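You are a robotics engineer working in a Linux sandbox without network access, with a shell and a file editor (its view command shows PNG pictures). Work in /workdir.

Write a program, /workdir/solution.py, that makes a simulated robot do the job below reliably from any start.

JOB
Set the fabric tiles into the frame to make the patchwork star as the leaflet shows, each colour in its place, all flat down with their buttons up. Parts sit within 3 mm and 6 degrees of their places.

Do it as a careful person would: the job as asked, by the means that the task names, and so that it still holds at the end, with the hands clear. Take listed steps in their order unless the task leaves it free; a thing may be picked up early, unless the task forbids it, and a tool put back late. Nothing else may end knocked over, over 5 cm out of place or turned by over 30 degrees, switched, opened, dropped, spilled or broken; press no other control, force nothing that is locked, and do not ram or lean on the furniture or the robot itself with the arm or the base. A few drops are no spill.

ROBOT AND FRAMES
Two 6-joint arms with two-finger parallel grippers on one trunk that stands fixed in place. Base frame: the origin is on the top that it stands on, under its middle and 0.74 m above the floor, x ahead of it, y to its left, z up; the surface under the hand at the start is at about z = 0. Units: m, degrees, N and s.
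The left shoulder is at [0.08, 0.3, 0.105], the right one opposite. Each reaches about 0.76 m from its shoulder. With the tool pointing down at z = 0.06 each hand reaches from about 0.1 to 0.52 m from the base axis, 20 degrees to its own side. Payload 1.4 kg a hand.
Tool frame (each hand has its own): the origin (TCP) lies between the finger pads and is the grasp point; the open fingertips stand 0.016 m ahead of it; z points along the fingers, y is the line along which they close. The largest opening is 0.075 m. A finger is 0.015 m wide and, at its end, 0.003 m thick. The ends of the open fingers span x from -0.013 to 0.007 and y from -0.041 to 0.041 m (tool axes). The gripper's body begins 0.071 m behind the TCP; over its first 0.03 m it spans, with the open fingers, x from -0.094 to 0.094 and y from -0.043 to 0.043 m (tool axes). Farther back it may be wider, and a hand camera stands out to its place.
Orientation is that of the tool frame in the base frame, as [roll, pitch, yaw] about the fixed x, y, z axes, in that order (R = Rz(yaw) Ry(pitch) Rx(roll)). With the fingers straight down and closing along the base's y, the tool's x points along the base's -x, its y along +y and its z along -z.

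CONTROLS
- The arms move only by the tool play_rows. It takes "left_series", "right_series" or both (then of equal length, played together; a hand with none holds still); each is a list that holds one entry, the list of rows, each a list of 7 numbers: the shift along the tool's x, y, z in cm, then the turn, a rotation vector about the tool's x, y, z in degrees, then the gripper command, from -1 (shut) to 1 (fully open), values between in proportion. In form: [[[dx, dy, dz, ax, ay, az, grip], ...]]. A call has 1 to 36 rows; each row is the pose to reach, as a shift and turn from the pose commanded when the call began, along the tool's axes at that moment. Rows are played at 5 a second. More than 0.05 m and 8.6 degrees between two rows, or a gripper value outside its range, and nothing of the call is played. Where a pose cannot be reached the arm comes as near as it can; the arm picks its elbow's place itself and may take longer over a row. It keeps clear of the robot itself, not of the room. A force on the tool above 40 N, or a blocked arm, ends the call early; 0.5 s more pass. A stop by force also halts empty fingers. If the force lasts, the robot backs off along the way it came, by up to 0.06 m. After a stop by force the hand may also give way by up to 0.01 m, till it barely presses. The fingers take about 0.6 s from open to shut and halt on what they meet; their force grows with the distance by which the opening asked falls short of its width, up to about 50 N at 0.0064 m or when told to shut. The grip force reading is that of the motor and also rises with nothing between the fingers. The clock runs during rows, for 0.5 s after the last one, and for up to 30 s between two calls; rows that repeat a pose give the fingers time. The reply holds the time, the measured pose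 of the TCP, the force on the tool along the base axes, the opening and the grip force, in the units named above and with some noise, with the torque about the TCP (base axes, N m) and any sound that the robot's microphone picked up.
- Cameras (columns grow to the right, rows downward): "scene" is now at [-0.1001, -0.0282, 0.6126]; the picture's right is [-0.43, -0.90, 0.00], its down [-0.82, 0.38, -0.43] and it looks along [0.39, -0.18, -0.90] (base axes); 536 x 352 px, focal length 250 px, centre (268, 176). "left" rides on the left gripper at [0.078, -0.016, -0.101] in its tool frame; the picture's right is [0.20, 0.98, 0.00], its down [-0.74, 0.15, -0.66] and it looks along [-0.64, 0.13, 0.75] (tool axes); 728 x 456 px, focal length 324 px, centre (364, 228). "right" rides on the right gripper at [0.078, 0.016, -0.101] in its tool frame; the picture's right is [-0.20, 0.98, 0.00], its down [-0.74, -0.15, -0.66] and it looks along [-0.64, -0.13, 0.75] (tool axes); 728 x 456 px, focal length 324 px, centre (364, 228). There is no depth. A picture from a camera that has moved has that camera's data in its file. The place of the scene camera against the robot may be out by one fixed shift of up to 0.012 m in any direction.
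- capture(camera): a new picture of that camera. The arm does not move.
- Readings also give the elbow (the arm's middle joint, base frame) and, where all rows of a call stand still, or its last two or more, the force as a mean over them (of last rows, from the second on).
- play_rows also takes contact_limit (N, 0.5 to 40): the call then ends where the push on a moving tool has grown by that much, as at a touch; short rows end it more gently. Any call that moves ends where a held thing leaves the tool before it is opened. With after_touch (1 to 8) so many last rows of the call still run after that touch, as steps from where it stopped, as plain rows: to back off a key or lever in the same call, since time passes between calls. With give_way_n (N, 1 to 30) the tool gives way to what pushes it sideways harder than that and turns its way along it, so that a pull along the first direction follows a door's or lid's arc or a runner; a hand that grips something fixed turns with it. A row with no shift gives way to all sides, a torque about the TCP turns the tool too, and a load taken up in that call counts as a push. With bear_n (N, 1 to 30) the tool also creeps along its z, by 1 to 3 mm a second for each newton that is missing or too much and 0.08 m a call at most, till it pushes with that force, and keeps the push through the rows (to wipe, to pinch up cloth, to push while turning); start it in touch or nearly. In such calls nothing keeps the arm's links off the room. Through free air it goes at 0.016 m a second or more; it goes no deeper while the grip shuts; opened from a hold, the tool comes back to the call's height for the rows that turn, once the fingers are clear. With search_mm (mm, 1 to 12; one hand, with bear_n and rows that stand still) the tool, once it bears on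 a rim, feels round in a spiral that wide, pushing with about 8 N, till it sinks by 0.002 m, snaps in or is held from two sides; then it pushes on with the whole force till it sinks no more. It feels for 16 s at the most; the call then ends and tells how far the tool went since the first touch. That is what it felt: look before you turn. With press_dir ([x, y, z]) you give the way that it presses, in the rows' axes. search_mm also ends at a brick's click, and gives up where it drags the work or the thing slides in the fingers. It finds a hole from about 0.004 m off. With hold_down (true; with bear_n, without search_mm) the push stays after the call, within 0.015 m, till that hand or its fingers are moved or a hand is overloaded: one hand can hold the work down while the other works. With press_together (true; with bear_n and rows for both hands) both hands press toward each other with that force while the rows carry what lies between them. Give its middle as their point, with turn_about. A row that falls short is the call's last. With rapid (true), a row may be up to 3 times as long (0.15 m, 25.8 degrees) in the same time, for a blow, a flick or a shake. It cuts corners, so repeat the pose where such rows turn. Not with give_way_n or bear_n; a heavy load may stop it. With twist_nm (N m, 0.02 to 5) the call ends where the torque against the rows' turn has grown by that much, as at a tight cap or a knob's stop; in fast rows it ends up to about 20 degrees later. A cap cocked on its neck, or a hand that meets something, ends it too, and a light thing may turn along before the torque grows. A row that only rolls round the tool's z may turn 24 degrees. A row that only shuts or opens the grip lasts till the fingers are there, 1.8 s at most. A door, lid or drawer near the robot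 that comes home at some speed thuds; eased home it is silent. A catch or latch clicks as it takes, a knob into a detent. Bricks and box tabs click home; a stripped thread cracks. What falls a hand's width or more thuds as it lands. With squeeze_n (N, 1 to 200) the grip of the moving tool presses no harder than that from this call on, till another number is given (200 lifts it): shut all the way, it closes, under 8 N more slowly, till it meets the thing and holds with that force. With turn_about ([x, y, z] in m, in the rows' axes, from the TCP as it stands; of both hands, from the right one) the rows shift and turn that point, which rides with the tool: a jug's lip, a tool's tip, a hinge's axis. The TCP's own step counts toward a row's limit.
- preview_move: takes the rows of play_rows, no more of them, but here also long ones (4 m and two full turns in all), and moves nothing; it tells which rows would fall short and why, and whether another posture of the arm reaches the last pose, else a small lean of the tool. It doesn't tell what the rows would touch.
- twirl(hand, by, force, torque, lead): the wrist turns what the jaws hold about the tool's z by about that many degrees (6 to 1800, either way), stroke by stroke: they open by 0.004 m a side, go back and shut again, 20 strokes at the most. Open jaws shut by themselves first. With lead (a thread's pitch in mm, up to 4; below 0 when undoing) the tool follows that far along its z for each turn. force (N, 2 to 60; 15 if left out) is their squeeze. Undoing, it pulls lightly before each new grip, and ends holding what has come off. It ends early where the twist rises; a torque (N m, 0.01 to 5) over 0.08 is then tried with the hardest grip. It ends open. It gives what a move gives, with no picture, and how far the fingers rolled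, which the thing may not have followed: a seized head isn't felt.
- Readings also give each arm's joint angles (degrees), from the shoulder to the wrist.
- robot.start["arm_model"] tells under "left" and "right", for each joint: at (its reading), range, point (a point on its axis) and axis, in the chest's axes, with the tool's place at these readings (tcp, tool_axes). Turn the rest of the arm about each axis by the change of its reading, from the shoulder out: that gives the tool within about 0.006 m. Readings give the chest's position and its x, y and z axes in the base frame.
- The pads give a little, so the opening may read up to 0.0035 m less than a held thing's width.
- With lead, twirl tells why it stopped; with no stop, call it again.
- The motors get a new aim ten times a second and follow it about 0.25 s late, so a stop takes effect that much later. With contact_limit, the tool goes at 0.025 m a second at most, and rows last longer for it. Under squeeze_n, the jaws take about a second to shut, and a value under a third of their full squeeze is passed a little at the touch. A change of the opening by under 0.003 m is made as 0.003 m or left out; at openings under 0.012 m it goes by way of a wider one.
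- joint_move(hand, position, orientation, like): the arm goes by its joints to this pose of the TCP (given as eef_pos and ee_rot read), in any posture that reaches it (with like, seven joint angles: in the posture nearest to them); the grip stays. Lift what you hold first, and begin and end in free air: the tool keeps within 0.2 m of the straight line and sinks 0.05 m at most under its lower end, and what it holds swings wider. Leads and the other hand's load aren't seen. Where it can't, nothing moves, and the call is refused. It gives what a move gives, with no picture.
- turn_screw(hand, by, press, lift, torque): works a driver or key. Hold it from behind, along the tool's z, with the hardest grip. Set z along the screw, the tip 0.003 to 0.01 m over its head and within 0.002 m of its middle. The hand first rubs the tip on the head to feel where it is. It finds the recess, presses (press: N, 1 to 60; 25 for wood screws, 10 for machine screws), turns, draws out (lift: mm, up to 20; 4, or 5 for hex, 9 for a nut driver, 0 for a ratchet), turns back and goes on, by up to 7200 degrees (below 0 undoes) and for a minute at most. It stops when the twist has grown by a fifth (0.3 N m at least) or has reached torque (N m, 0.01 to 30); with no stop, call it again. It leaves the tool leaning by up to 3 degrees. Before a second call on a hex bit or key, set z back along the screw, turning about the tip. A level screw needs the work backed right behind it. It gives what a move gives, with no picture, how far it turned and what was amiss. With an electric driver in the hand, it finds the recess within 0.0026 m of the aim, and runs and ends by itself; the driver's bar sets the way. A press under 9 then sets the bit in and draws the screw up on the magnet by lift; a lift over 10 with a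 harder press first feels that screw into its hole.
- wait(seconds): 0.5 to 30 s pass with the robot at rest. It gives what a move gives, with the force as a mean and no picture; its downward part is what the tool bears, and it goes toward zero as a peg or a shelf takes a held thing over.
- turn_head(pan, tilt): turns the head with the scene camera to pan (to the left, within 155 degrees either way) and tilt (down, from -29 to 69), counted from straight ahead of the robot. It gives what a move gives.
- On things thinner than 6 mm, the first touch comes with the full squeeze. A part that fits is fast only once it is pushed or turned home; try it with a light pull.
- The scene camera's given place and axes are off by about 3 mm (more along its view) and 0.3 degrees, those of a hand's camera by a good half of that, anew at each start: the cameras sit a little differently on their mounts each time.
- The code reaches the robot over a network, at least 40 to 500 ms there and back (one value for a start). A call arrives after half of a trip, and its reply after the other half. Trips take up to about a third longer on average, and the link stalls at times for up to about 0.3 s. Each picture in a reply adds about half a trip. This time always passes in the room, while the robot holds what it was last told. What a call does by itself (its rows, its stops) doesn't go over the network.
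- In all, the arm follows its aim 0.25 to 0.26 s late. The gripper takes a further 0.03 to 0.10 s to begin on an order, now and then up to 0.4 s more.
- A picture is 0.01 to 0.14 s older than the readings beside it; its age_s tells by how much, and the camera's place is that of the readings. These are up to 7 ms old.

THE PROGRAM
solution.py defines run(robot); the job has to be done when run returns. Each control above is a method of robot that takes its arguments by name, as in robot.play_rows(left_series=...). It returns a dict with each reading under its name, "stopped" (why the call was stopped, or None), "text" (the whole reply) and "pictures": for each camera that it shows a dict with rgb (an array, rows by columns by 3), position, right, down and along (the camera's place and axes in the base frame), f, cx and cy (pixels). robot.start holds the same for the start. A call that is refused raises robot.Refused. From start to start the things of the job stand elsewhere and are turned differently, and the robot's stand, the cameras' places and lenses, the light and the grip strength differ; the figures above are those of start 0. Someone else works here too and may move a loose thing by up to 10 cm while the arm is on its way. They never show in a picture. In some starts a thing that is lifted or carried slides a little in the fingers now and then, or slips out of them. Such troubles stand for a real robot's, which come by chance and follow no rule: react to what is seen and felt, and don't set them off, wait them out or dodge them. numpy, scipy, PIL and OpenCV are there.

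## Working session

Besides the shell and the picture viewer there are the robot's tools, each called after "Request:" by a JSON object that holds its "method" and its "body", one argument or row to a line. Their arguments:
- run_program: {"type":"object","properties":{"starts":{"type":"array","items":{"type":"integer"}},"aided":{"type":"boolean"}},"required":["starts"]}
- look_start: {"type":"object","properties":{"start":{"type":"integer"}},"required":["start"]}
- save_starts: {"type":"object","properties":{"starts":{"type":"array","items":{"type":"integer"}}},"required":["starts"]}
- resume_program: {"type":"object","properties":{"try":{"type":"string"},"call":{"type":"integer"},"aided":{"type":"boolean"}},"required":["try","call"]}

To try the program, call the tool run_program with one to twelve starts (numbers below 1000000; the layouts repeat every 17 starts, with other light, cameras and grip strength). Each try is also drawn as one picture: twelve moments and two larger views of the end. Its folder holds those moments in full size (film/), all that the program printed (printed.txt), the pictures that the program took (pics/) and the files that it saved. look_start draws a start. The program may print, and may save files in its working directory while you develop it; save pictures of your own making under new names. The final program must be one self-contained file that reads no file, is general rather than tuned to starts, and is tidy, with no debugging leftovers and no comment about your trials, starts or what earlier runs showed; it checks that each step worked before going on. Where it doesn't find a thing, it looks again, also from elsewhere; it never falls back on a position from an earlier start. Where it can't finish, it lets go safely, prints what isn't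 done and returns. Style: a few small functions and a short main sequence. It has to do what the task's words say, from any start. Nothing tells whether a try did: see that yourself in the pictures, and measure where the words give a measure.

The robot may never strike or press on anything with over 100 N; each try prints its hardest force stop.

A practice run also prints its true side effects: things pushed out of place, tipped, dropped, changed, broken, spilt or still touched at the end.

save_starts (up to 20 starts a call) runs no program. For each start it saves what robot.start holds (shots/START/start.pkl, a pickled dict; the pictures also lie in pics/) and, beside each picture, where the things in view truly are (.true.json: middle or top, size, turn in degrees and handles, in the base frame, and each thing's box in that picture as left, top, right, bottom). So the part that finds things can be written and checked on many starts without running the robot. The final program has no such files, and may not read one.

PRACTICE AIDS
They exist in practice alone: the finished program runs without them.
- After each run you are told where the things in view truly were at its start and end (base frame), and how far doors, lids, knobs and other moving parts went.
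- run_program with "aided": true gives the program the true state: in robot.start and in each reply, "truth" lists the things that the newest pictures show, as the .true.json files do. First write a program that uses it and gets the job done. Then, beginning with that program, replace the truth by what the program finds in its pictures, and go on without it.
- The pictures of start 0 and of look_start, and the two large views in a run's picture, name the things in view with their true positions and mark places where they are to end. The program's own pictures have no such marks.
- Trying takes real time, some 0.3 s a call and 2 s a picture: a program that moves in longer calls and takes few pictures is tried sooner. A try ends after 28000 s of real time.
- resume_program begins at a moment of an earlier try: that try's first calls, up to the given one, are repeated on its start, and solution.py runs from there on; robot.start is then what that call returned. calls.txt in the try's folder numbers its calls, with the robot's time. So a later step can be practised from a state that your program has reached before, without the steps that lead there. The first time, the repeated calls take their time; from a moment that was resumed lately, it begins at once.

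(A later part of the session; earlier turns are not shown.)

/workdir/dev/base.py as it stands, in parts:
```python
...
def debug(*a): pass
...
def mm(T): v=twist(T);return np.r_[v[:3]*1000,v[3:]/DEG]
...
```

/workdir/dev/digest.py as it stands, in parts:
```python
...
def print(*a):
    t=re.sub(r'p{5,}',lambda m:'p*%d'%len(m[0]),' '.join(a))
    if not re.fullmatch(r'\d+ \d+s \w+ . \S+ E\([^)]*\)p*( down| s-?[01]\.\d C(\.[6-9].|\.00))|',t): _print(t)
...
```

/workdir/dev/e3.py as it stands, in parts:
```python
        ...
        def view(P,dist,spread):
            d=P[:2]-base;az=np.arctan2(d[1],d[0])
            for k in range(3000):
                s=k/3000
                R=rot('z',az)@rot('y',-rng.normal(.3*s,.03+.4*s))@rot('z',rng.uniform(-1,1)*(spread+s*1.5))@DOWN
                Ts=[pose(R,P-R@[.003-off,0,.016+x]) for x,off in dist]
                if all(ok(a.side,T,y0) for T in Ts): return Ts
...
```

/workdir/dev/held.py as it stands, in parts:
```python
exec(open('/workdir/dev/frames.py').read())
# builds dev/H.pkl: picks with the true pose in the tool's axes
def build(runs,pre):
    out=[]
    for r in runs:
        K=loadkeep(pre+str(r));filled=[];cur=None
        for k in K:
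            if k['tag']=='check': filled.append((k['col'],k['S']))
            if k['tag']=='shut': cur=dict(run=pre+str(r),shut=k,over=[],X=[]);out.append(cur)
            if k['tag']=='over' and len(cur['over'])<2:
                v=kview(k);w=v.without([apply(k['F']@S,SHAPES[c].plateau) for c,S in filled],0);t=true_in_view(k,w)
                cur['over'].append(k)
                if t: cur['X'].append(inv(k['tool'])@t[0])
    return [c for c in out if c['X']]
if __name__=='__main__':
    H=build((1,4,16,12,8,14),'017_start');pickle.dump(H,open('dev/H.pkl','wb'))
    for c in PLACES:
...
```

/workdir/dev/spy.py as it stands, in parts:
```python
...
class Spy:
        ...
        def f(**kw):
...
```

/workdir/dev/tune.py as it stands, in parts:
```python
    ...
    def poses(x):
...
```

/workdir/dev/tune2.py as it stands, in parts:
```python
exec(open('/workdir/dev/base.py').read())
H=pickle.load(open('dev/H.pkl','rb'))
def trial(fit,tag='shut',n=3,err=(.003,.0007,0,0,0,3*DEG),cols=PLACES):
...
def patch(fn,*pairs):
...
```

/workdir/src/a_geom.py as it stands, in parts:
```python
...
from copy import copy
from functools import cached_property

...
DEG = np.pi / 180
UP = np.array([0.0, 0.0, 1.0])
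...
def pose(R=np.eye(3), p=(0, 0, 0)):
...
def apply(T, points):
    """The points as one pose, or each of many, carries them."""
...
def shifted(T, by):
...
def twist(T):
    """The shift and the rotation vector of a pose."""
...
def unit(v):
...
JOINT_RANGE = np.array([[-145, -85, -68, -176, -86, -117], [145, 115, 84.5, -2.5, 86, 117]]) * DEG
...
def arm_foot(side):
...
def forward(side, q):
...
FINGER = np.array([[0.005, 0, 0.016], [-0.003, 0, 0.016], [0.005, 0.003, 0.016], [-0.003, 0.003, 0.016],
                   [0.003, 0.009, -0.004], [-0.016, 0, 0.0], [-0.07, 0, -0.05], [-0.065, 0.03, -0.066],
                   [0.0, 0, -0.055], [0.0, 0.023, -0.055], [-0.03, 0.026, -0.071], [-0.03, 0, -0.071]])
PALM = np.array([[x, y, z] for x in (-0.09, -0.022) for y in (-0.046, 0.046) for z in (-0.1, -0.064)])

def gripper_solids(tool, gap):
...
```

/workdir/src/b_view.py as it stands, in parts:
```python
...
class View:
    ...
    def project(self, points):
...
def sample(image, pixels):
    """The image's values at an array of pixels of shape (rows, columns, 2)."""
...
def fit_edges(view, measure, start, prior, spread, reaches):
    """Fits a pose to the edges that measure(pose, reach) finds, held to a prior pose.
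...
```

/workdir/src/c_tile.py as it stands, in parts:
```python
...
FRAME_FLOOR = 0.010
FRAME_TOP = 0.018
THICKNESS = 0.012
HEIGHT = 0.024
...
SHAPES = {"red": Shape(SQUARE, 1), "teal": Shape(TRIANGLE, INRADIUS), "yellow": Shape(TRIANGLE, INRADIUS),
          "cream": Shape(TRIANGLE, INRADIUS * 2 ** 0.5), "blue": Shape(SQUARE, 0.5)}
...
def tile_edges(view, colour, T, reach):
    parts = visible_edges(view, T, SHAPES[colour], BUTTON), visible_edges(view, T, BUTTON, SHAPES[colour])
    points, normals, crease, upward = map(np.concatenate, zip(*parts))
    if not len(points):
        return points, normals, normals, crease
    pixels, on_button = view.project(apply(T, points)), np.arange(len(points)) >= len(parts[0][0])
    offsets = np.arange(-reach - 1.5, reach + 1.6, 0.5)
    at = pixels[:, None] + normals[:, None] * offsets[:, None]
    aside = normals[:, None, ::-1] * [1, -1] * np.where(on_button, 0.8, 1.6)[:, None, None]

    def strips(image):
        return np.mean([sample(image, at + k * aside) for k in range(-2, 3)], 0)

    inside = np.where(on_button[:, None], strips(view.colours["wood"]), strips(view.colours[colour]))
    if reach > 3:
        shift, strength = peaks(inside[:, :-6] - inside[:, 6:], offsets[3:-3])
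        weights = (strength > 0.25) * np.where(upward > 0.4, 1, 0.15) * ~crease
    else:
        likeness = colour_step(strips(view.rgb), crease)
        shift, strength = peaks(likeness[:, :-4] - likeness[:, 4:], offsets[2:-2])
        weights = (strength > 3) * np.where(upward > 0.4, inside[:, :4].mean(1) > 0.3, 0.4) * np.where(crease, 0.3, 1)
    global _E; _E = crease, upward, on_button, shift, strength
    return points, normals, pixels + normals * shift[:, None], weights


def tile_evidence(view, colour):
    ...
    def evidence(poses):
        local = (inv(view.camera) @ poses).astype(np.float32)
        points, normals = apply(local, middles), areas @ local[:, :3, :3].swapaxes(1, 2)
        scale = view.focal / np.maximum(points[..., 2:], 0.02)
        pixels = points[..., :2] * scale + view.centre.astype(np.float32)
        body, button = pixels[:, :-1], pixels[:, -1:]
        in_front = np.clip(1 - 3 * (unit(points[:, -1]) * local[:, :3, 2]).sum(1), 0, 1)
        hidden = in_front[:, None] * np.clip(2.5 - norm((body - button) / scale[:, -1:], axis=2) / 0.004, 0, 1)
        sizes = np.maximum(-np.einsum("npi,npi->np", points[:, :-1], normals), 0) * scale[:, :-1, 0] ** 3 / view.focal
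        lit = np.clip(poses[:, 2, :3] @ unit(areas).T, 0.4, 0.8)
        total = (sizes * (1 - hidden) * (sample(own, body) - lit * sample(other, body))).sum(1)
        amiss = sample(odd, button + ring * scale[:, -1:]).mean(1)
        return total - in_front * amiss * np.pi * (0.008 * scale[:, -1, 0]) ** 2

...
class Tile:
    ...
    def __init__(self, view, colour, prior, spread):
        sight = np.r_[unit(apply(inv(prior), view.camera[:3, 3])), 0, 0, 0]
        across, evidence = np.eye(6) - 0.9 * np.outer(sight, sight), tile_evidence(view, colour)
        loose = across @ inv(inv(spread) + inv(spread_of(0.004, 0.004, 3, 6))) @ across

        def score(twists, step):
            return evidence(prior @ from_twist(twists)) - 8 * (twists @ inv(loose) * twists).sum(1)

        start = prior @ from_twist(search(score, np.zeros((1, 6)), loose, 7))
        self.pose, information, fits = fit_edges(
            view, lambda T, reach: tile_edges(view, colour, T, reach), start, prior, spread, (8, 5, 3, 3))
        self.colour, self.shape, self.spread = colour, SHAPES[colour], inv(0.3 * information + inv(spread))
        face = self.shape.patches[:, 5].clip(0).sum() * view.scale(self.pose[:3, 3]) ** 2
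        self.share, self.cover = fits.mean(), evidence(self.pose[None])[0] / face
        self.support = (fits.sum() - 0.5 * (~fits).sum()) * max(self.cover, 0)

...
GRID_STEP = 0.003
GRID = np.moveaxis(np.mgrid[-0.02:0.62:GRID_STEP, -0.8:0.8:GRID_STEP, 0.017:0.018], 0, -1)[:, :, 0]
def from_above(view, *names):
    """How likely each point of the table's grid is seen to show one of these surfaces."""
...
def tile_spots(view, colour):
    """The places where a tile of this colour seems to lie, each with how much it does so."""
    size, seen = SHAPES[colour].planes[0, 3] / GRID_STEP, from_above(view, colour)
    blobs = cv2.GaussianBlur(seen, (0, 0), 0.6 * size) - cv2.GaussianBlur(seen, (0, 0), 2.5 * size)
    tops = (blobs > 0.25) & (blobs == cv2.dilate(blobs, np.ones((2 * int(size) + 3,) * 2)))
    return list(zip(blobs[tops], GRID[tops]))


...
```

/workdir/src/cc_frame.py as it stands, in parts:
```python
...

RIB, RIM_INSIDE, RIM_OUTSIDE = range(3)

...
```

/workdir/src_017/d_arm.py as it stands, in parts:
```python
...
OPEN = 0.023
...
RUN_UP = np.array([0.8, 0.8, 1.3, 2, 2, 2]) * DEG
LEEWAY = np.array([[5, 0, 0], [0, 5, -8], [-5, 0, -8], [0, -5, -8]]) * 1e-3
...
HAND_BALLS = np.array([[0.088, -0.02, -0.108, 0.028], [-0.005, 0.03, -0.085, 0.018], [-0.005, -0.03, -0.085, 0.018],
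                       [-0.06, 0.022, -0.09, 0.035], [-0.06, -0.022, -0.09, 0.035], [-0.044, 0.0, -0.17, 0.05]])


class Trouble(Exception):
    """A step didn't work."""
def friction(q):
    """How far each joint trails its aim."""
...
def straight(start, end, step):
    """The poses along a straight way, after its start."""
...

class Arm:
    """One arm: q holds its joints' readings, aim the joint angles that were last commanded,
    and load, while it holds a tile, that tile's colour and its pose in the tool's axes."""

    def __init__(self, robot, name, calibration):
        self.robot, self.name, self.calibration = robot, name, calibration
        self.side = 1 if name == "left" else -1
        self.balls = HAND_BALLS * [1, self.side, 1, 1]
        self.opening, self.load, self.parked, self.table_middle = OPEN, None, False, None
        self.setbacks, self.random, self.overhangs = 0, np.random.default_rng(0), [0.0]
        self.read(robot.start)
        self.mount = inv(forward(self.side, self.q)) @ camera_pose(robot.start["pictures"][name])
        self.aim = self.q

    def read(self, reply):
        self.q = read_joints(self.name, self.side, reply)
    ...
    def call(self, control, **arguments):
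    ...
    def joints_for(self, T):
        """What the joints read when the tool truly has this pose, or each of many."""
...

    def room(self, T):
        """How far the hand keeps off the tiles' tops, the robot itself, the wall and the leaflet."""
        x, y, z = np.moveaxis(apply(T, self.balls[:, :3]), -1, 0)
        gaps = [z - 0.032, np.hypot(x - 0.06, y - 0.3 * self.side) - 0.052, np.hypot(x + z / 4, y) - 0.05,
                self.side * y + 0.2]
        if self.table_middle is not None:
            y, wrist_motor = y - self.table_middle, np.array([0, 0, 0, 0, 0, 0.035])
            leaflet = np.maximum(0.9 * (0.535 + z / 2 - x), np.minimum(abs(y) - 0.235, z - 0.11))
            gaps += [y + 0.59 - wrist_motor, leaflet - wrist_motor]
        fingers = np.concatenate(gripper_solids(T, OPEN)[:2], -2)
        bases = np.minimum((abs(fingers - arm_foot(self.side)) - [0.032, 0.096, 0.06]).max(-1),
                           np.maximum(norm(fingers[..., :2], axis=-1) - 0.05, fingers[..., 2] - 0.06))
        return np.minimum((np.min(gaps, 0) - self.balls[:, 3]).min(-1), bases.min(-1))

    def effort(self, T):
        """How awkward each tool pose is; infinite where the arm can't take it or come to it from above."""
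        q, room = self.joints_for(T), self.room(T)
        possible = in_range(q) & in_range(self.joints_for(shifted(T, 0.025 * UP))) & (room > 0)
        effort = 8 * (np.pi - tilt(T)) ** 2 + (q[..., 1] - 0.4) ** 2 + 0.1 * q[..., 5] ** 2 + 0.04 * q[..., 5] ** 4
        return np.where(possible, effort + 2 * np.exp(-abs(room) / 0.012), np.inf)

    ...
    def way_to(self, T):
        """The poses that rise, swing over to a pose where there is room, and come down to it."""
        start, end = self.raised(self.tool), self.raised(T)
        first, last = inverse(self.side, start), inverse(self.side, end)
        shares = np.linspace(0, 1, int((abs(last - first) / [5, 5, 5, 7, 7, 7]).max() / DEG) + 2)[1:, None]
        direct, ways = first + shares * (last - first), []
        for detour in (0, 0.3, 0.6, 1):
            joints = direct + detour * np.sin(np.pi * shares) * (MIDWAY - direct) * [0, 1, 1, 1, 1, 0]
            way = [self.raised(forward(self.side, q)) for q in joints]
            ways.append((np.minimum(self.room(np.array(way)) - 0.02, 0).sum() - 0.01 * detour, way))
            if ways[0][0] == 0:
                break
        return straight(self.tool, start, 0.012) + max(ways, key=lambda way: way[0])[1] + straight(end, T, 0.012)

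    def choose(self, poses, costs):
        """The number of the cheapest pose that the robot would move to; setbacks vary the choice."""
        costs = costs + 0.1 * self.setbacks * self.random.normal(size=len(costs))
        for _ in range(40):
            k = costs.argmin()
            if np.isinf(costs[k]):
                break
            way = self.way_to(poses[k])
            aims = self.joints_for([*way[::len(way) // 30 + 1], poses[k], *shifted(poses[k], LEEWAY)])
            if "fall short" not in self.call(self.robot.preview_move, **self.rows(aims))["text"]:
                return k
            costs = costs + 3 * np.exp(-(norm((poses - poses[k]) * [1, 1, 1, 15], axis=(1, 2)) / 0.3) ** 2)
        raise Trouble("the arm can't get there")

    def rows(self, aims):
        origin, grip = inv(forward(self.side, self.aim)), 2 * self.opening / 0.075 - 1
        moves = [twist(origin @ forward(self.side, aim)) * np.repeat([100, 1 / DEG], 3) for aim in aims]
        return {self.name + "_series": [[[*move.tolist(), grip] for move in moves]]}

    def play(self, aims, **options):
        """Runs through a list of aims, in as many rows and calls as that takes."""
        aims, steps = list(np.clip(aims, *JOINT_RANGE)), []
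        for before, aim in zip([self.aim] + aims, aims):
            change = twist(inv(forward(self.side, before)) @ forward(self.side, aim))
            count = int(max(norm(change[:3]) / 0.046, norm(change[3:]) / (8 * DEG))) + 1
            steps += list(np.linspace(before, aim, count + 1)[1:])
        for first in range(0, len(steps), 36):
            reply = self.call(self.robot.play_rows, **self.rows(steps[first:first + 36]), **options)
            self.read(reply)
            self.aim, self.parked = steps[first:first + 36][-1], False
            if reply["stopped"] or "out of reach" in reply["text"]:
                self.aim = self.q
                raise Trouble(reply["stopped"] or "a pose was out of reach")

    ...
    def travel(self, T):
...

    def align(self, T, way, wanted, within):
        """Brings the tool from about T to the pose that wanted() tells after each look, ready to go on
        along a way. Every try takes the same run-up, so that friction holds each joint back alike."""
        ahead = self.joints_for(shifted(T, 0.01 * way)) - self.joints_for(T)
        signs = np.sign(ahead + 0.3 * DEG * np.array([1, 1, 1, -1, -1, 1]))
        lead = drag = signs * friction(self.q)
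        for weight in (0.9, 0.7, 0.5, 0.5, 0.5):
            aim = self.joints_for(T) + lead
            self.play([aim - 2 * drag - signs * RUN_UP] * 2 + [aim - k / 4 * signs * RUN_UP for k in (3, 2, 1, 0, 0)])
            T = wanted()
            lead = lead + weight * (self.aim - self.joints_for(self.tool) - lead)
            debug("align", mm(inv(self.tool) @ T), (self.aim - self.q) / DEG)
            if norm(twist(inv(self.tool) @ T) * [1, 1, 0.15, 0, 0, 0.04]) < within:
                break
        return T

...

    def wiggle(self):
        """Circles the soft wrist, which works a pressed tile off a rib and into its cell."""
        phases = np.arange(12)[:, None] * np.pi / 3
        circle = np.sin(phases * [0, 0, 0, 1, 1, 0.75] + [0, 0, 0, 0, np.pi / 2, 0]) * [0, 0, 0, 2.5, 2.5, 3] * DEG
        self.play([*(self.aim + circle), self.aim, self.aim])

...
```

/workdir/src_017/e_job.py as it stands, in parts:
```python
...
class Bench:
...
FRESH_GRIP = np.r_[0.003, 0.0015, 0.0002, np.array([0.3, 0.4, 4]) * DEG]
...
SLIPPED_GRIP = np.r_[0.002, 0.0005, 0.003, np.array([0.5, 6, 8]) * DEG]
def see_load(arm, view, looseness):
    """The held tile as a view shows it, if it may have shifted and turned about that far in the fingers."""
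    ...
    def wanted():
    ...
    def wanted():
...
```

```bash
cd /workdir && python3 - <<'E'
s=open('src/c_tile.py').read()
s=s.replace('FRAME_TOP = 0.018\n','').replace('0.4, 0.8)','0.15, 0.8)');open('src/c_tile.py','w').write(s)
s=open('src/cc_frame.py').read()
s=s.replace('0.016)','RIB_TOP)').replace('FRAME_TOP','RIM_TOP').replace('RIB, RIM_INSIDE, RIM_OUTSIDE = range(3)','RIB_TOP, RIM_TOP = 0.0152, 0.0172\nRIB, RIM_INSIDE, RIM_OUTSIDE = range(3)');open('src/cc_frame.py','w').write(s)
E
OMP_NUM_THREADS=1 timeout 250 python3 dev/held.py; OMP_NUM_THREADS=1 timeout 300 python3 - <<'E'
exec(open('/workdir/dev/tune2.py').read())
trial(lambda a,v:see_load(a,v,FRESH_GRIP))
trial(lambda a,v:see_load(a,v,SLIPPED_GRIP),'over',3,(.002,.0003,.0,0,6*DEG,6*DEG))
trial(lambda a,v:see_load(a,v,SLIPPED_GRIP),'over',1,(.002,.0003,.003,0,3*DEG,3*DEG))
E
```

```text
red 6 shut [-0.18 -1.18 -0.42 -0.46] [0.56 1.3  0.54 0.89] over [-0.1  -0.8  -0.4  -0.56] [0.41 1.71 0.62 1.04] [1.13 3.26 1.46 2.6 ]
teal 23 shut [ 0.2  -0.56  0.02  0.11] [0.93 0.94 0.47 0.57] over [ 0.05 -0.49 -0.    0.19] [0.65 0.78 0.37 0.55] [2.07 3.3  0.89 1.48]
yellow 20 shut [-0.27 -0.94 -0.05  0.29] [0.99 1.49 0.59 0.64] over [-0.27 -0.6  -0.03  0.7 ] [0.9  0.68 0.44 1.15] [2.19 5.09 1.26 4.12]
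cream 30 shut [-0.11 -1.03 -0.01  0.35] [0.62 1.34 0.67 0.76] over [-0.05 -0.93  0.08  0.35] [0.52 1.39 0.62 0.72] [1.5  7.94 1.7  1.92]
blue 16 shut [-0.14 -0.33  0.01  0.58] [0.92 0.66 0.6  0.46] over [-0.07 -0.33 -0.    0.52] [0.44 0.59 0.52 0.43] [2.98 1.28 1.67 1.65]
   red    mean x -1.11 sd [0.82 0.45 0.19 0.19 0.42] share 0.85 0.69
   teal   mean x -0.45 sd [0.62 0.42 0.01 0.04 1.17] share 0.71 0.52
   yellow mean x -0.76 sd [1.4  0.64 0.02 0.04 1.52] share 0.65 0.43
   cream  mean x -0.67 sd [0.6  0.6  0.04 0.08 0.64] share 0.75 0.54
   blue   mean x 0.05 sd [0.59 0.6  0.02 0.06 1.18] share 0.71 0.53
   bad 17 [(4, 'y'), (5, 'y'), (20, 't'), (24, 'y'), (34, 'b'), (51, 'r'), (58, 'y'), (70, 'y'), (72, 'y')] t 26
   red    mean x -0.45 sd [0.72 0.28 0.77 0.91 0.47] share 0.90 0.85
   teal   mean x -1.52 sd [1.6  0.3  1.17 3.34 1.14] share 0.80 0.60
   yellow mean x -1.07 sd [1.9  0.35 1.5  4.56 2.21] share 0.80 0.54
   cream  mean x -0.76 sd [1.55 0.56 1.3  3.2  0.75] share 0.82 0.55
   blue   mean x -0.49 sd [1.27 0.37 0.78 4.27 0.97] share 0.80 0.57
   bad 39 [(2, 't'), (9, 'c'), (14, 'c'), (20, 't'), (22, 't'), (24, 'y'), (26, 'y'), (30, 'c'), (32, 'b'), (34, 'b'), (37, 't'), (40, 'y'), (42, 'y'), (52, 't'), (53, 't'), (54, 't'), (56, 'y'), (57, 'y'), (58, 'y'), (66, 't'), (70, 'y'), (71, 'y'), (75, 'c'), (81, 't'), (89, 'c'), (90, 'c'), (94, 'b')] t 26
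   red    mean x -0.45 sd [0.72 0.29 0.76 0.89 0.46] share 0.89 0.86
   teal   mean x -1.66 sd [1.55 0.33 1.28 3.02 1.3 ] share 0.80 0.43
   yellow mean x -0.89 sd [1.77 0.42 1.8  3.7  1.62] share 0.83 0.70
   cream  mean x -1.00 sd [1.88 0.51 1.96 2.3  0.48] share 0.82 0.59
   blue   mean x -0.23 sd [0.68 0.43 0.63 1.69 0.39] share 0.84 0.72
   bad 15 [(14, 'c'), (22, 't'), (23, 't'), (26, 'y'), (30, 'c'), (39, 't'), (45, 'c'), (53, 't'), (54, 't'), (56, 'y'), (75, 'c'), (76, 'c'), (81, 't'), (86, 'y'), (90, 'c')] t 16
```

```bash
cd /workdir && cat > /tmp/t1.py <<'E'
exec(open('/workdir/dev/tune2.py').read())
OLD='''        self.pose, information, fits = fit_edges(
            view, lambda T, reach: tile_edges(view, colour, T, reach), start, prior, spread, (8, 5, 3, 3))
'''
def both(n,*p):
    print(n);patch('c_tile.py',*p);cols=('teal','yellow','cream','blue')
    trial(lambda a,v:see_load(a,v,FRESH_GRIP),cols=cols);trial(lambda a,v:see_load(a,v,SLIPPED_GRIP),'over',2,(.002,.0003,.002,0,5*DEG,5*DEG),cols=cols)
def multi(lst): return OLD,'''        edges = lambda T, reach: tile_edges(view, colour, T, reach)
        toward = unit(sight[:3] * [1, 1, 0])
        self.pose, information, fits = max((fit_edges(view, edges, start @ pose(p=k * toward), prior, spread, r) for k, r in %s), key=lambda f: f[2].mean())
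'''%lst
if sys.argv[1]=='0':
    both('A',multi('((0,(8,5,3,3)),)'))
    both('B',multi('((0,(8,5,3,3)),(0,(3,3,3)),(.002,(3,3,3)))'))
else:
    both('C',multi('((0,(8,5,3,3)),)'),('if reach > 3:','if reach > 5:'))
    both('D',multi('((0,(8,5,3,3)),(.001,(5,4,3,3)))'),('if reach > 3:','if reach > 5:'))
E
(OMP_NUM_THREADS=1 timeout 500 python3 /tmp/t1.py 0 > /tmp/o0 &  OMP_NUM_THREADS=1 timeout 500 python3 /tmp/t1.py 1 > /tmp/o1; wait); cat /tmp/o0 /tmp/o1 | sed "s/[()',]//g" | cut -c1-130
```

```text
A
   teal   mean x -0.45 sd [0.62 0.42 0.01 0.04 1.17] share 0.71 0.52
   yellow mean x -0.76 sd [1.4  0.64 0.02 0.04 1.52] share 0.65 0.43
   cream  mean x -0.67 sd [0.6  0.6  0.04 0.08 0.64] share 0.75 0.54
   blue   mean x 0.05 sd [0.59 0.6  0.02 0.06 1.18] share 0.71 0.53
   bad 14 [4 y 5 y 20 t 24 y 34 b 58 y 70 y 72 y] t 24
   teal   mean x -1.78 sd [2.05 0.28 1.46 4.7  1.51] share 0.79 0.58
   yellow mean x -0.97 sd [0.81 0.37 1.48 2.16 2.  ] share 0.82 0.59
   cream  mean x -0.73 sd [1.04 0.49 1.28 2.52 0.63] share 0.82 0.61
   blue   mean x -0.55 sd [1.2  0.46 0.95 2.22 0.7 ] share 0.82 0.66
   bad 25 [20 t 22 t 23 t 24 y 26 y 30 c 32 b 37 t 38 t 39 t 52 t 54 t 57 y 69 t 79 b 81 t 85 y 88 c 90 c] t 20
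B
   teal   mean x -0.44 sd [0.64 0.44 0.02 0.04 1.12] share 0.74 0.58
   yellow mean x -0.30 sd [0.51 0.51 0.01 0.03 1.2 ] share 0.75 0.63
   cream  mean x -0.64 sd [0.63 0.6  0.04 0.08 0.57] share 0.79 0.56
   blue   mean x -0.02 sd [0.6  0.52 0.02 0.06 0.91] share 0.75 0.57
   bad 4 [2 t 22 t 24 y 34 b] t 27
   teal   mean x -1.03 sd [1.32 0.26 1.21 3.57 0.83] share 0.86 0.68
   yellow mean x -0.74 sd [0.67 0.33 1.36 1.34 0.67] share 0.88 0.79
   cream  mean x -0.44 sd [0.68 0.54 1.01 2.12 0.6 ] share 0.88 0.75
   blue   mean x -0.26 sd [0.56 0.45 0.53 1.6  0.42] share 0.84 0.72
   bad 5 [39 t 57 y 81 t] t 18
C
   teal   mean x -0.42 sd [0.63 0.43 0.01 0.04 1.11] share 0.73 0.56
   yellow mean x -0.78 sd [1.43 0.59 0.02 0.03 1.27] share 0.70 0.50
   cream  mean x -0.70 sd [0.69 0.58 0.04 0.08 0.55] share 0.77 0.55
   blue   mean x -0.09 sd [0.59 0.58 0.03 0.06 1.13] share 0.74 0.55
   bad 13 [4 y 20 t 24 y 34 b 58 y 63 c 72 y] t 24
   teal   mean x -1.75 sd [1.94 0.27 1.31 5.03 1.44] share 0.81 0.62
   yellow mean x -0.77 sd [0.69 0.32 1.47 1.53 1.52] share 0.84 0.70
   cream  mean x -0.84 sd [1.44 0.54 1.39 2.89 0.64] share 0.85 0.68
   blue   mean x -0.45 sd [1.07 0.45 0.65 3.36 0.54] share 0.82 0.69
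   bad 19 [22 t 23 t 26 y 38 t 39 t 48 b 52 t 54 t 57 y 69 t 81 t 85 y 89 c 90 c] t 20
D
   teal   mean x -0.42 sd [0.63 0.43 0.01 0.04 1.1 ] share 0.73 0.56
   yellow mean x -0.29 sd [0.56 0.48 0.01 0.03 1.15] share 0.73 0.52
   cream  mean x -0.69 sd [0.72 0.59 0.04 0.08 0.56] share 0.78 0.56
   blue   mean x -0.09 sd [0.6  0.57 0.03 0.06 1.12] share 0.75 0.56
   bad 6 [20 t 24 y 34 b 63 c] t 26
   teal   mean x -1.04 sd [1.33 0.26 1.18 3.64 0.78] share 0.85 0.68
   yellow mean x -0.72 sd [0.72 0.33 1.42 1.38 0.74] share 0.87 0.72
   cream  mean x -0.65 sd [1.11 0.54 1.25 2.24 0.56] share 0.87 0.73
   blue   mean x -0.29 sd [0.58 0.44 0.55 1.63 0.37] share 0.83 0.71
   bad 8 [26 y 38 t 39 t 57 y 81 t 89 c 90 c] t 17
```

```bash
cd /workdir
python3 - <<'E'
def edit(fn,*pairs):
    s=open('src/'+fn).read()
    for a,b in pairs:
        assert s.count(a)==1,(fn,a,s.count(a))
        s=s.replace(a,b)
    open('src/'+fn,'w').write(s)
open('dev/edit.py','w').write('''def edit(fn,*pairs):
    s=open('/workdir/src/'+fn).read()
    for a,b in pairs:
        assert s.count(a)==1,(fn,a,s.count(a))
        s=s.replace(a,b)
    open('/workdir/src/'+fn,'w').write(s)
def swap(fn,start,end,new):
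    s=open('/workdir/src/'+fn).read();i=s.index(start);j=s.index(end,i) if end else len(s)
    open('/workdir/src/'+fn,'w').write(s[:i]+new+s[j:])
''')
exec(open('dev/edit.py').read())
edit('c_tile.py',('''        self.pose, information, fits = fit_edges(
            view, lambda T, reach: tile_edges(view, colour, T, reach), start, prior, spread, (8, 5, 3, 3))
''','''        nearer = start @ pose(p=0.002 * unit(sight[:3] * [1, 1, 0]))
        trials = [fit_edges(view, partial(tile_edges, view, colour), T, prior, spread, reaches)
                  for T, reaches in ((start, (8, 5, 3, 3)), (start, (3, 3, 3)), (nearer, (3, 3, 3)))]
        self.pose, information, fits = max(trials, key=lambda trial: trial[2].mean())
'''),
('''    size, seen = SHAPES[colour].planes[0, 3] / GRID_STEP, from_above(view, colour)
''','''    size, seen = SHAPES[colour].planes[0, 3] / GRID_STEP, from_above(view, colour)
    if colour == "cream":
        seen *= np.clip((sample(view.brightness, view.project(GRID)) - 60) / 30, 0, 1)
'''))
edit('a_geom.py',('import cached_property','import cached_property, partial'),
('''[-0.016, 0, 0.0], [-0.07, 0, -0.05], [-0.065, 0.03, -0.066],
                   [0.0, 0, -0.055],''','''[-0.016, 0, 0.0], [-0.043, 0, -0.025], [-0.07, 0, -0.05],
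                   [-0.065, 0.03, -0.066], [0.0, 0, -0.055],'''),
('[0.0, 0.023, -0.055], [-0.03, 0.026, -0.071], [-0.03, 0, -0.071]]','[0.0, 0.023, -0.055], [-0.03, 0.026, -0.071],\n                   [-0.03, 0, -0.071]]'))
edit('d_arm.py',
('''class Arm:
''','''def furniture_gap(points, table_middle):
    """How far points lie off the wall, the leaflet and the stack of fabric beside it."""
    x, y, z = np.moveaxis(points - [0, table_middle, 0], -1, 0)
    leaflet = np.maximum(0.9 * (0.535 + z / 2 - x), abs(y) - 0.235)
    return np.min([y + 0.59, leaflet, np.max([0.585 - x, y + 0.28, z - 0.115], 0)], 0)


class Arm:
'''),
('self.setbacks, self.random, self.overhangs = 0, np.random.default_rng(0), [0.0]','self.tried, self.overhangs = [], [0.0]'),
('''        self.aim = self.q

    def read''','''        self.aim, self.lead = self.q, np.zeros(6)

    def read'''))
swap('d_arm.py','    def room(self','    def effort','''    def room(self, T):
        """How far the hand keeps off the tiles' tops, the robot itself and the furniture."""
        balls, fingers = apply(T, self.balls[:, :3]), np.concatenate(gripper_solids(T, OPEN)[:2], -2)
        x, y, z = np.moveaxis(balls, -1, 0)
        hand_gaps = [z - 0.032, np.hypot(x - 0.06, y - 0.3 * self.side) - 0.052, np.hypot(x + z / 4, y) - 0.05,
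                     self.side * y + 0.2, furniture_gap(balls, self.table_middle) - WRIST_MOTOR]
        finger_gaps = [(abs(fingers - arm_foot(self.side)) - [0.032, 0.096, 0.06]).max(-1),
                       np.maximum(norm(fingers[..., :2], axis=-1) - 0.05, fingers[..., 2] - 0.06),
                       furniture_gap(fingers, self.table_middle)]
        return np.minimum((np.min(hand_gaps, 0) - self.balls[:, 3]).min(-1), np.min(finger_gaps, (0, -1)))

''')
edit('d_arm.py',
('''[-0.044, 0.0, -0.17, 0.05]])
''','''[-0.044, 0.0, -0.17, 0.05]])
WRIST_MOTOR = np.array([0, 0, 0, 0, 0, 0.035])
'''),
('self.table_middle = OPEN, None, False, None','self.table_middle = OPEN, None, False, 0.0'),
('''            ways.append((np.minimum(self.room(np.array(way)) - 0.02, 0).sum() - 0.01 * detour, way))
''','''            cramped = np.maximum(0.04 - self.room(np.array(way)), 0) ** 2
            ways.append((cramped.sum() + 0.0002 * detour, way))
'''),
('+ max(ways, key=lambda way: way[0])[1] +','+ min(ways, key=lambda way: way[0])[1] +'))
swap('d_arm.py','    def choose(self','    def rows','''    def choose(self, poses, costs):
        """The number of the cheapest pose that the robot would move to. Those like ones tried before cost more."""
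        def like(T):
            return np.exp(-(norm((poses - T) * [1, 1, 1, 15], axis=(1, 2)) / 0.35) ** 2)

        costs = costs + 0.7 * sum(map(like, self.tried))
        for _ in range(40):
            k = costs.argmin()
            if np.isinf(costs[k]):
                break
            way, above = self.way_to(poses[k]), shifted(poses[k], 0.017 * UP)
            aims = [*self.joints_for([*way[::len(way) // 30 + 1], poses[k], *shifted(poses[k], LEEWAY)]),
                    self.joints_for(above) - self.run_up(above, -UP) * (RUN_UP + DEG)]
            if "fall short" not in self.call(self.robot.preview_move, **self.rows(np.clip(aims, *JOINT_RANGE)))["text"]:
                self.tried.append(poses[k])
                return k
            costs = costs + 3 * like(poses[k])
        raise Trouble("the arm can't get there")

''')
swap('d_arm.py','    def align(self','    def wiggle','''    def run_up(self, T, way):
        """The direction in which each joint turns when the tool goes on from a pose along a way."""
        ahead = self.joints_for(shifted(T, 0.01 * way)) - self.joints_for(T)
        return np.sign(ahead + 0.3 * DEG * np.array([1, 1, 1, -1, -1, 1]))

    def align(self, T, way, wanted, within):
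        """Brings the tool from about T to the pose that wanted() tells after each look, ready to go on
        along a way. Every try takes the same run-up, so that friction holds each joint back alike."""
        self.travel(shifted(T, -0.008 * way))
        signs = self.run_up(T, way)
        lead = drag = signs * friction(self.q)
        for weight in (0.9, 0.7, 0.5, 0.5, 0.5):
            aim = self.joints_for(T) + lead
            self.play([aim - 2 * drag - signs * RUN_UP] * 2 + [aim - k / 4 * signs * RUN_UP for k in (3, 2, 1, 0, 0)])
            T = wanted()
            self.lead = self.aim - self.joints_for(self.tool)
            lead = lead + weight * (self.lead - lead)
            debug("align", mm(inv(self.tool) @ T), (self.aim - self.q) / DEG)
            if norm(twist(inv(self.tool) @ T) * [1, 1, 0.15, 0, 0, 0.04]) < within:
                break
        return T

    def creep(self, start, end):
        """Goes slowly on after an alignment."""
        self.play(self.joints_for(straight(start, end, 0.0022) + [end]) + self.lead)

    def touch(self, start, way, distance):
        """Creeps on till the tool stays behind its aim because it rests on something,
        which is expected at about this distance. Gives how far it got."""
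        give, T = 0.0015 + 0.008 * norm((start[:3, 3] - arm_foot(self.side))[:2]), start
        for goal in distance + give * np.arange(1.7, 7):
            before, T = T, shifted(start, goal * way)
            self.creep(before, T)
            got = (self.tool - start)[:3, 3] @ way
            debug("touch %.1f got %.1f" % (goal * 1000, got * 1000), mm(inv(T) @ self.tool), _ST["last"][self.name + "_wrist_force"])
            if got < goal - give:
                return got
        raise Trouble("nothing was felt under the hand")

''')
E
grep -n "table_middle" src/e_job.py; grep -h "joint 6" runs/017_*/debug.txt | cut -c1-220 | sort -k3 | uniq -f2 | head -5; python3 -c "
import pickle;s=pickle.load(open('shots/0/start.pkl','rb'));m=s['arm_model']['left'];print([(j['at'],j['range']) for j in (m['joints'] if 'joints' in m else m)])"
```

```text
54:        arm.table_middle = y if arm.table_middle is None else arm.table_middle
134:            if (aside := abs(spot[1] - bench.arms[0].table_middle)) < 0.6 and spot[0] < (0.6 if aside > 0.24 else 0.512)
141:    for arm in sorted(bench.arms, key=lambda arm: -arm.side * arm.table_middle):
144:            point[1] = np.clip(point[1], arm.table_middle - 0.52, arm.table_middle + 0.52)
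[1150 1615] preview left hand would fall short: row 13 (row 13: joint 6 at its end (1 is at the shoulder); short by 0.027 m and 207.0 degrees; another posture of the arm 
[1152 1615] preview left hand would fall short: row 13 (row 13: joint 6 at its end (1 is at the shoulder); short by 0.028 m and 200.0 degrees; another posture of the arm 
[1149 1615] preview left hand would fall short: row 14 (row 14: joint 6 at its end (1 is at the shoulder); short by 0.031 m and 211.0 degrees; another posture of the arm 
[1151 1615] preview left hand would fall short: row 15 (row 15: joint 6 at its end (1 is at the shoulder); short by 0.031 m and 218.0 degrees; another posture of the arm 
[234 384] preview left hand would fall short: row 16 (row 16: joint 6 at its end (1 is at the shoulder); short by 0.028 m and 231.0 degrees; another posture of the arm Traceback (most recent call last):
  File "<string>", line 2, in <module>
    import pickle;s=pickle.load(open('shots/0/start.pkl','rb'));m=s['arm_model']['left'];print([(j['at'],j['range']) for j in (m['joints'] if 'joints' in m else m)])
                                                                                                 ~^^^^^^
TypeError: string indices must be integers, not 'str'
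```

```bash
cd /workdir && python3 - <<'E'
exec(open('dev/edit.py').read())
swap('d_arm.py','    def rows(self','    def play','''    def rows(self, aims):
        """The rows that lead through the aims; their turns count on past half a turn."""
        origin, moves = inv(forward(self.side, self.aim)), [np.zeros(6)]
        for aim in aims:
            move = twist(origin @ forward(self.side, aim)) * np.repeat([100, 1 / DEG], 3)
            other_way = move - np.r_[0, 0, 0, 360 * unit(move[3:])]
            moves.append(min(move, other_way, key=lambda option: norm(option - moves[-1])))
        return {self.name + "_series": [[[*move.tolist(), 2 * self.opening / 0.075 - 1] for move in moves[1:]]]}

''')
edit('d_arm.py',('self.opening, self.load, self.parked, self.table_middle = OPEN, None, False, 0.0','self.opening, self.load, self.parked = OPEN, None, False'),
('furniture_gap(balls, self.table_middle)','furniture_gap(balls, self.calibration.table_middle)'),
('furniture_gap(fingers, self.table_middle)','furniture_gap(fingers, self.calibration.table_middle)'))
E
grep -n "guess_frame" -A5 src/cc_frame.py | head -12; python3 - <<'E'
import pickle
for s in range(17):
    st=pickle.load(open(f'/workdir/shots/{s}/start.pkl','rb'));print(s,st['head pan, tilt'],st['right_eef_pos'],end='; ')
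E
```

```text
98:    def guess_frame(self, x, y, yaw):
99-        self.state[:3] = x, y, yaw + np.pi / 2 * round((self.state[2] - yaw) / (np.pi / 2))
100-        self.spread[:3], self.spread[:, :3] = 0, 0
101-        self.spread[:3, :3] = np.diag([0.01, 0.01, 2.5 * DEG]) ** 2
102-
103-    def frame(self, state=None):
0 [-25.2, 64.7] [0.3979, -0.2944, 0.1217]; 1 [11.9, 64.7] [0.3977, -0.2947, 0.1219]; 2 [-23.2, 63.1] [0.3979, -0.295, 0.1209]; 3 [1.1, 63.1] [0.3977, -0.2951, 0.1216]; 4 [0.6, 58.7] [0.3974, -0.2949, 0.122]; 5 [4.2, 66.3] [0.3975, -0.294, 0.1209]; 6 [-21.5, 62.4] [0.1862, -0.6295, 0.1177]; 7 [15.1, 54.7] [0.3977, -0.295, 0.1221]; 8 [-19.0, 58.2] [0.1858, -0.6287, 0.1175]; 9 [-19.1, 63.4] [0.3981, -0.2948, 0.1214]; 10 [13.6, 64.3] [0.3975, -0.2943, 0.1216]; 11 [-27.6, 61.7] [0.3979, -0.2955, 0.1214]; 12 [-20.5, 50.4] [0.1862, -0.6297, 0.1171]; 13 [-0.8, 57.9] [0.398, -0.2945, 0.1212]; 14 [-18.7, 54.2] [0.3977, -0.2942, 0.1213]; 15 [-15.3, 64.6] [0.3986, -0.2942, 0.1212]; 16 [10.5, 62.2] [0.3972, -0.2944, 0.1219]; 
```

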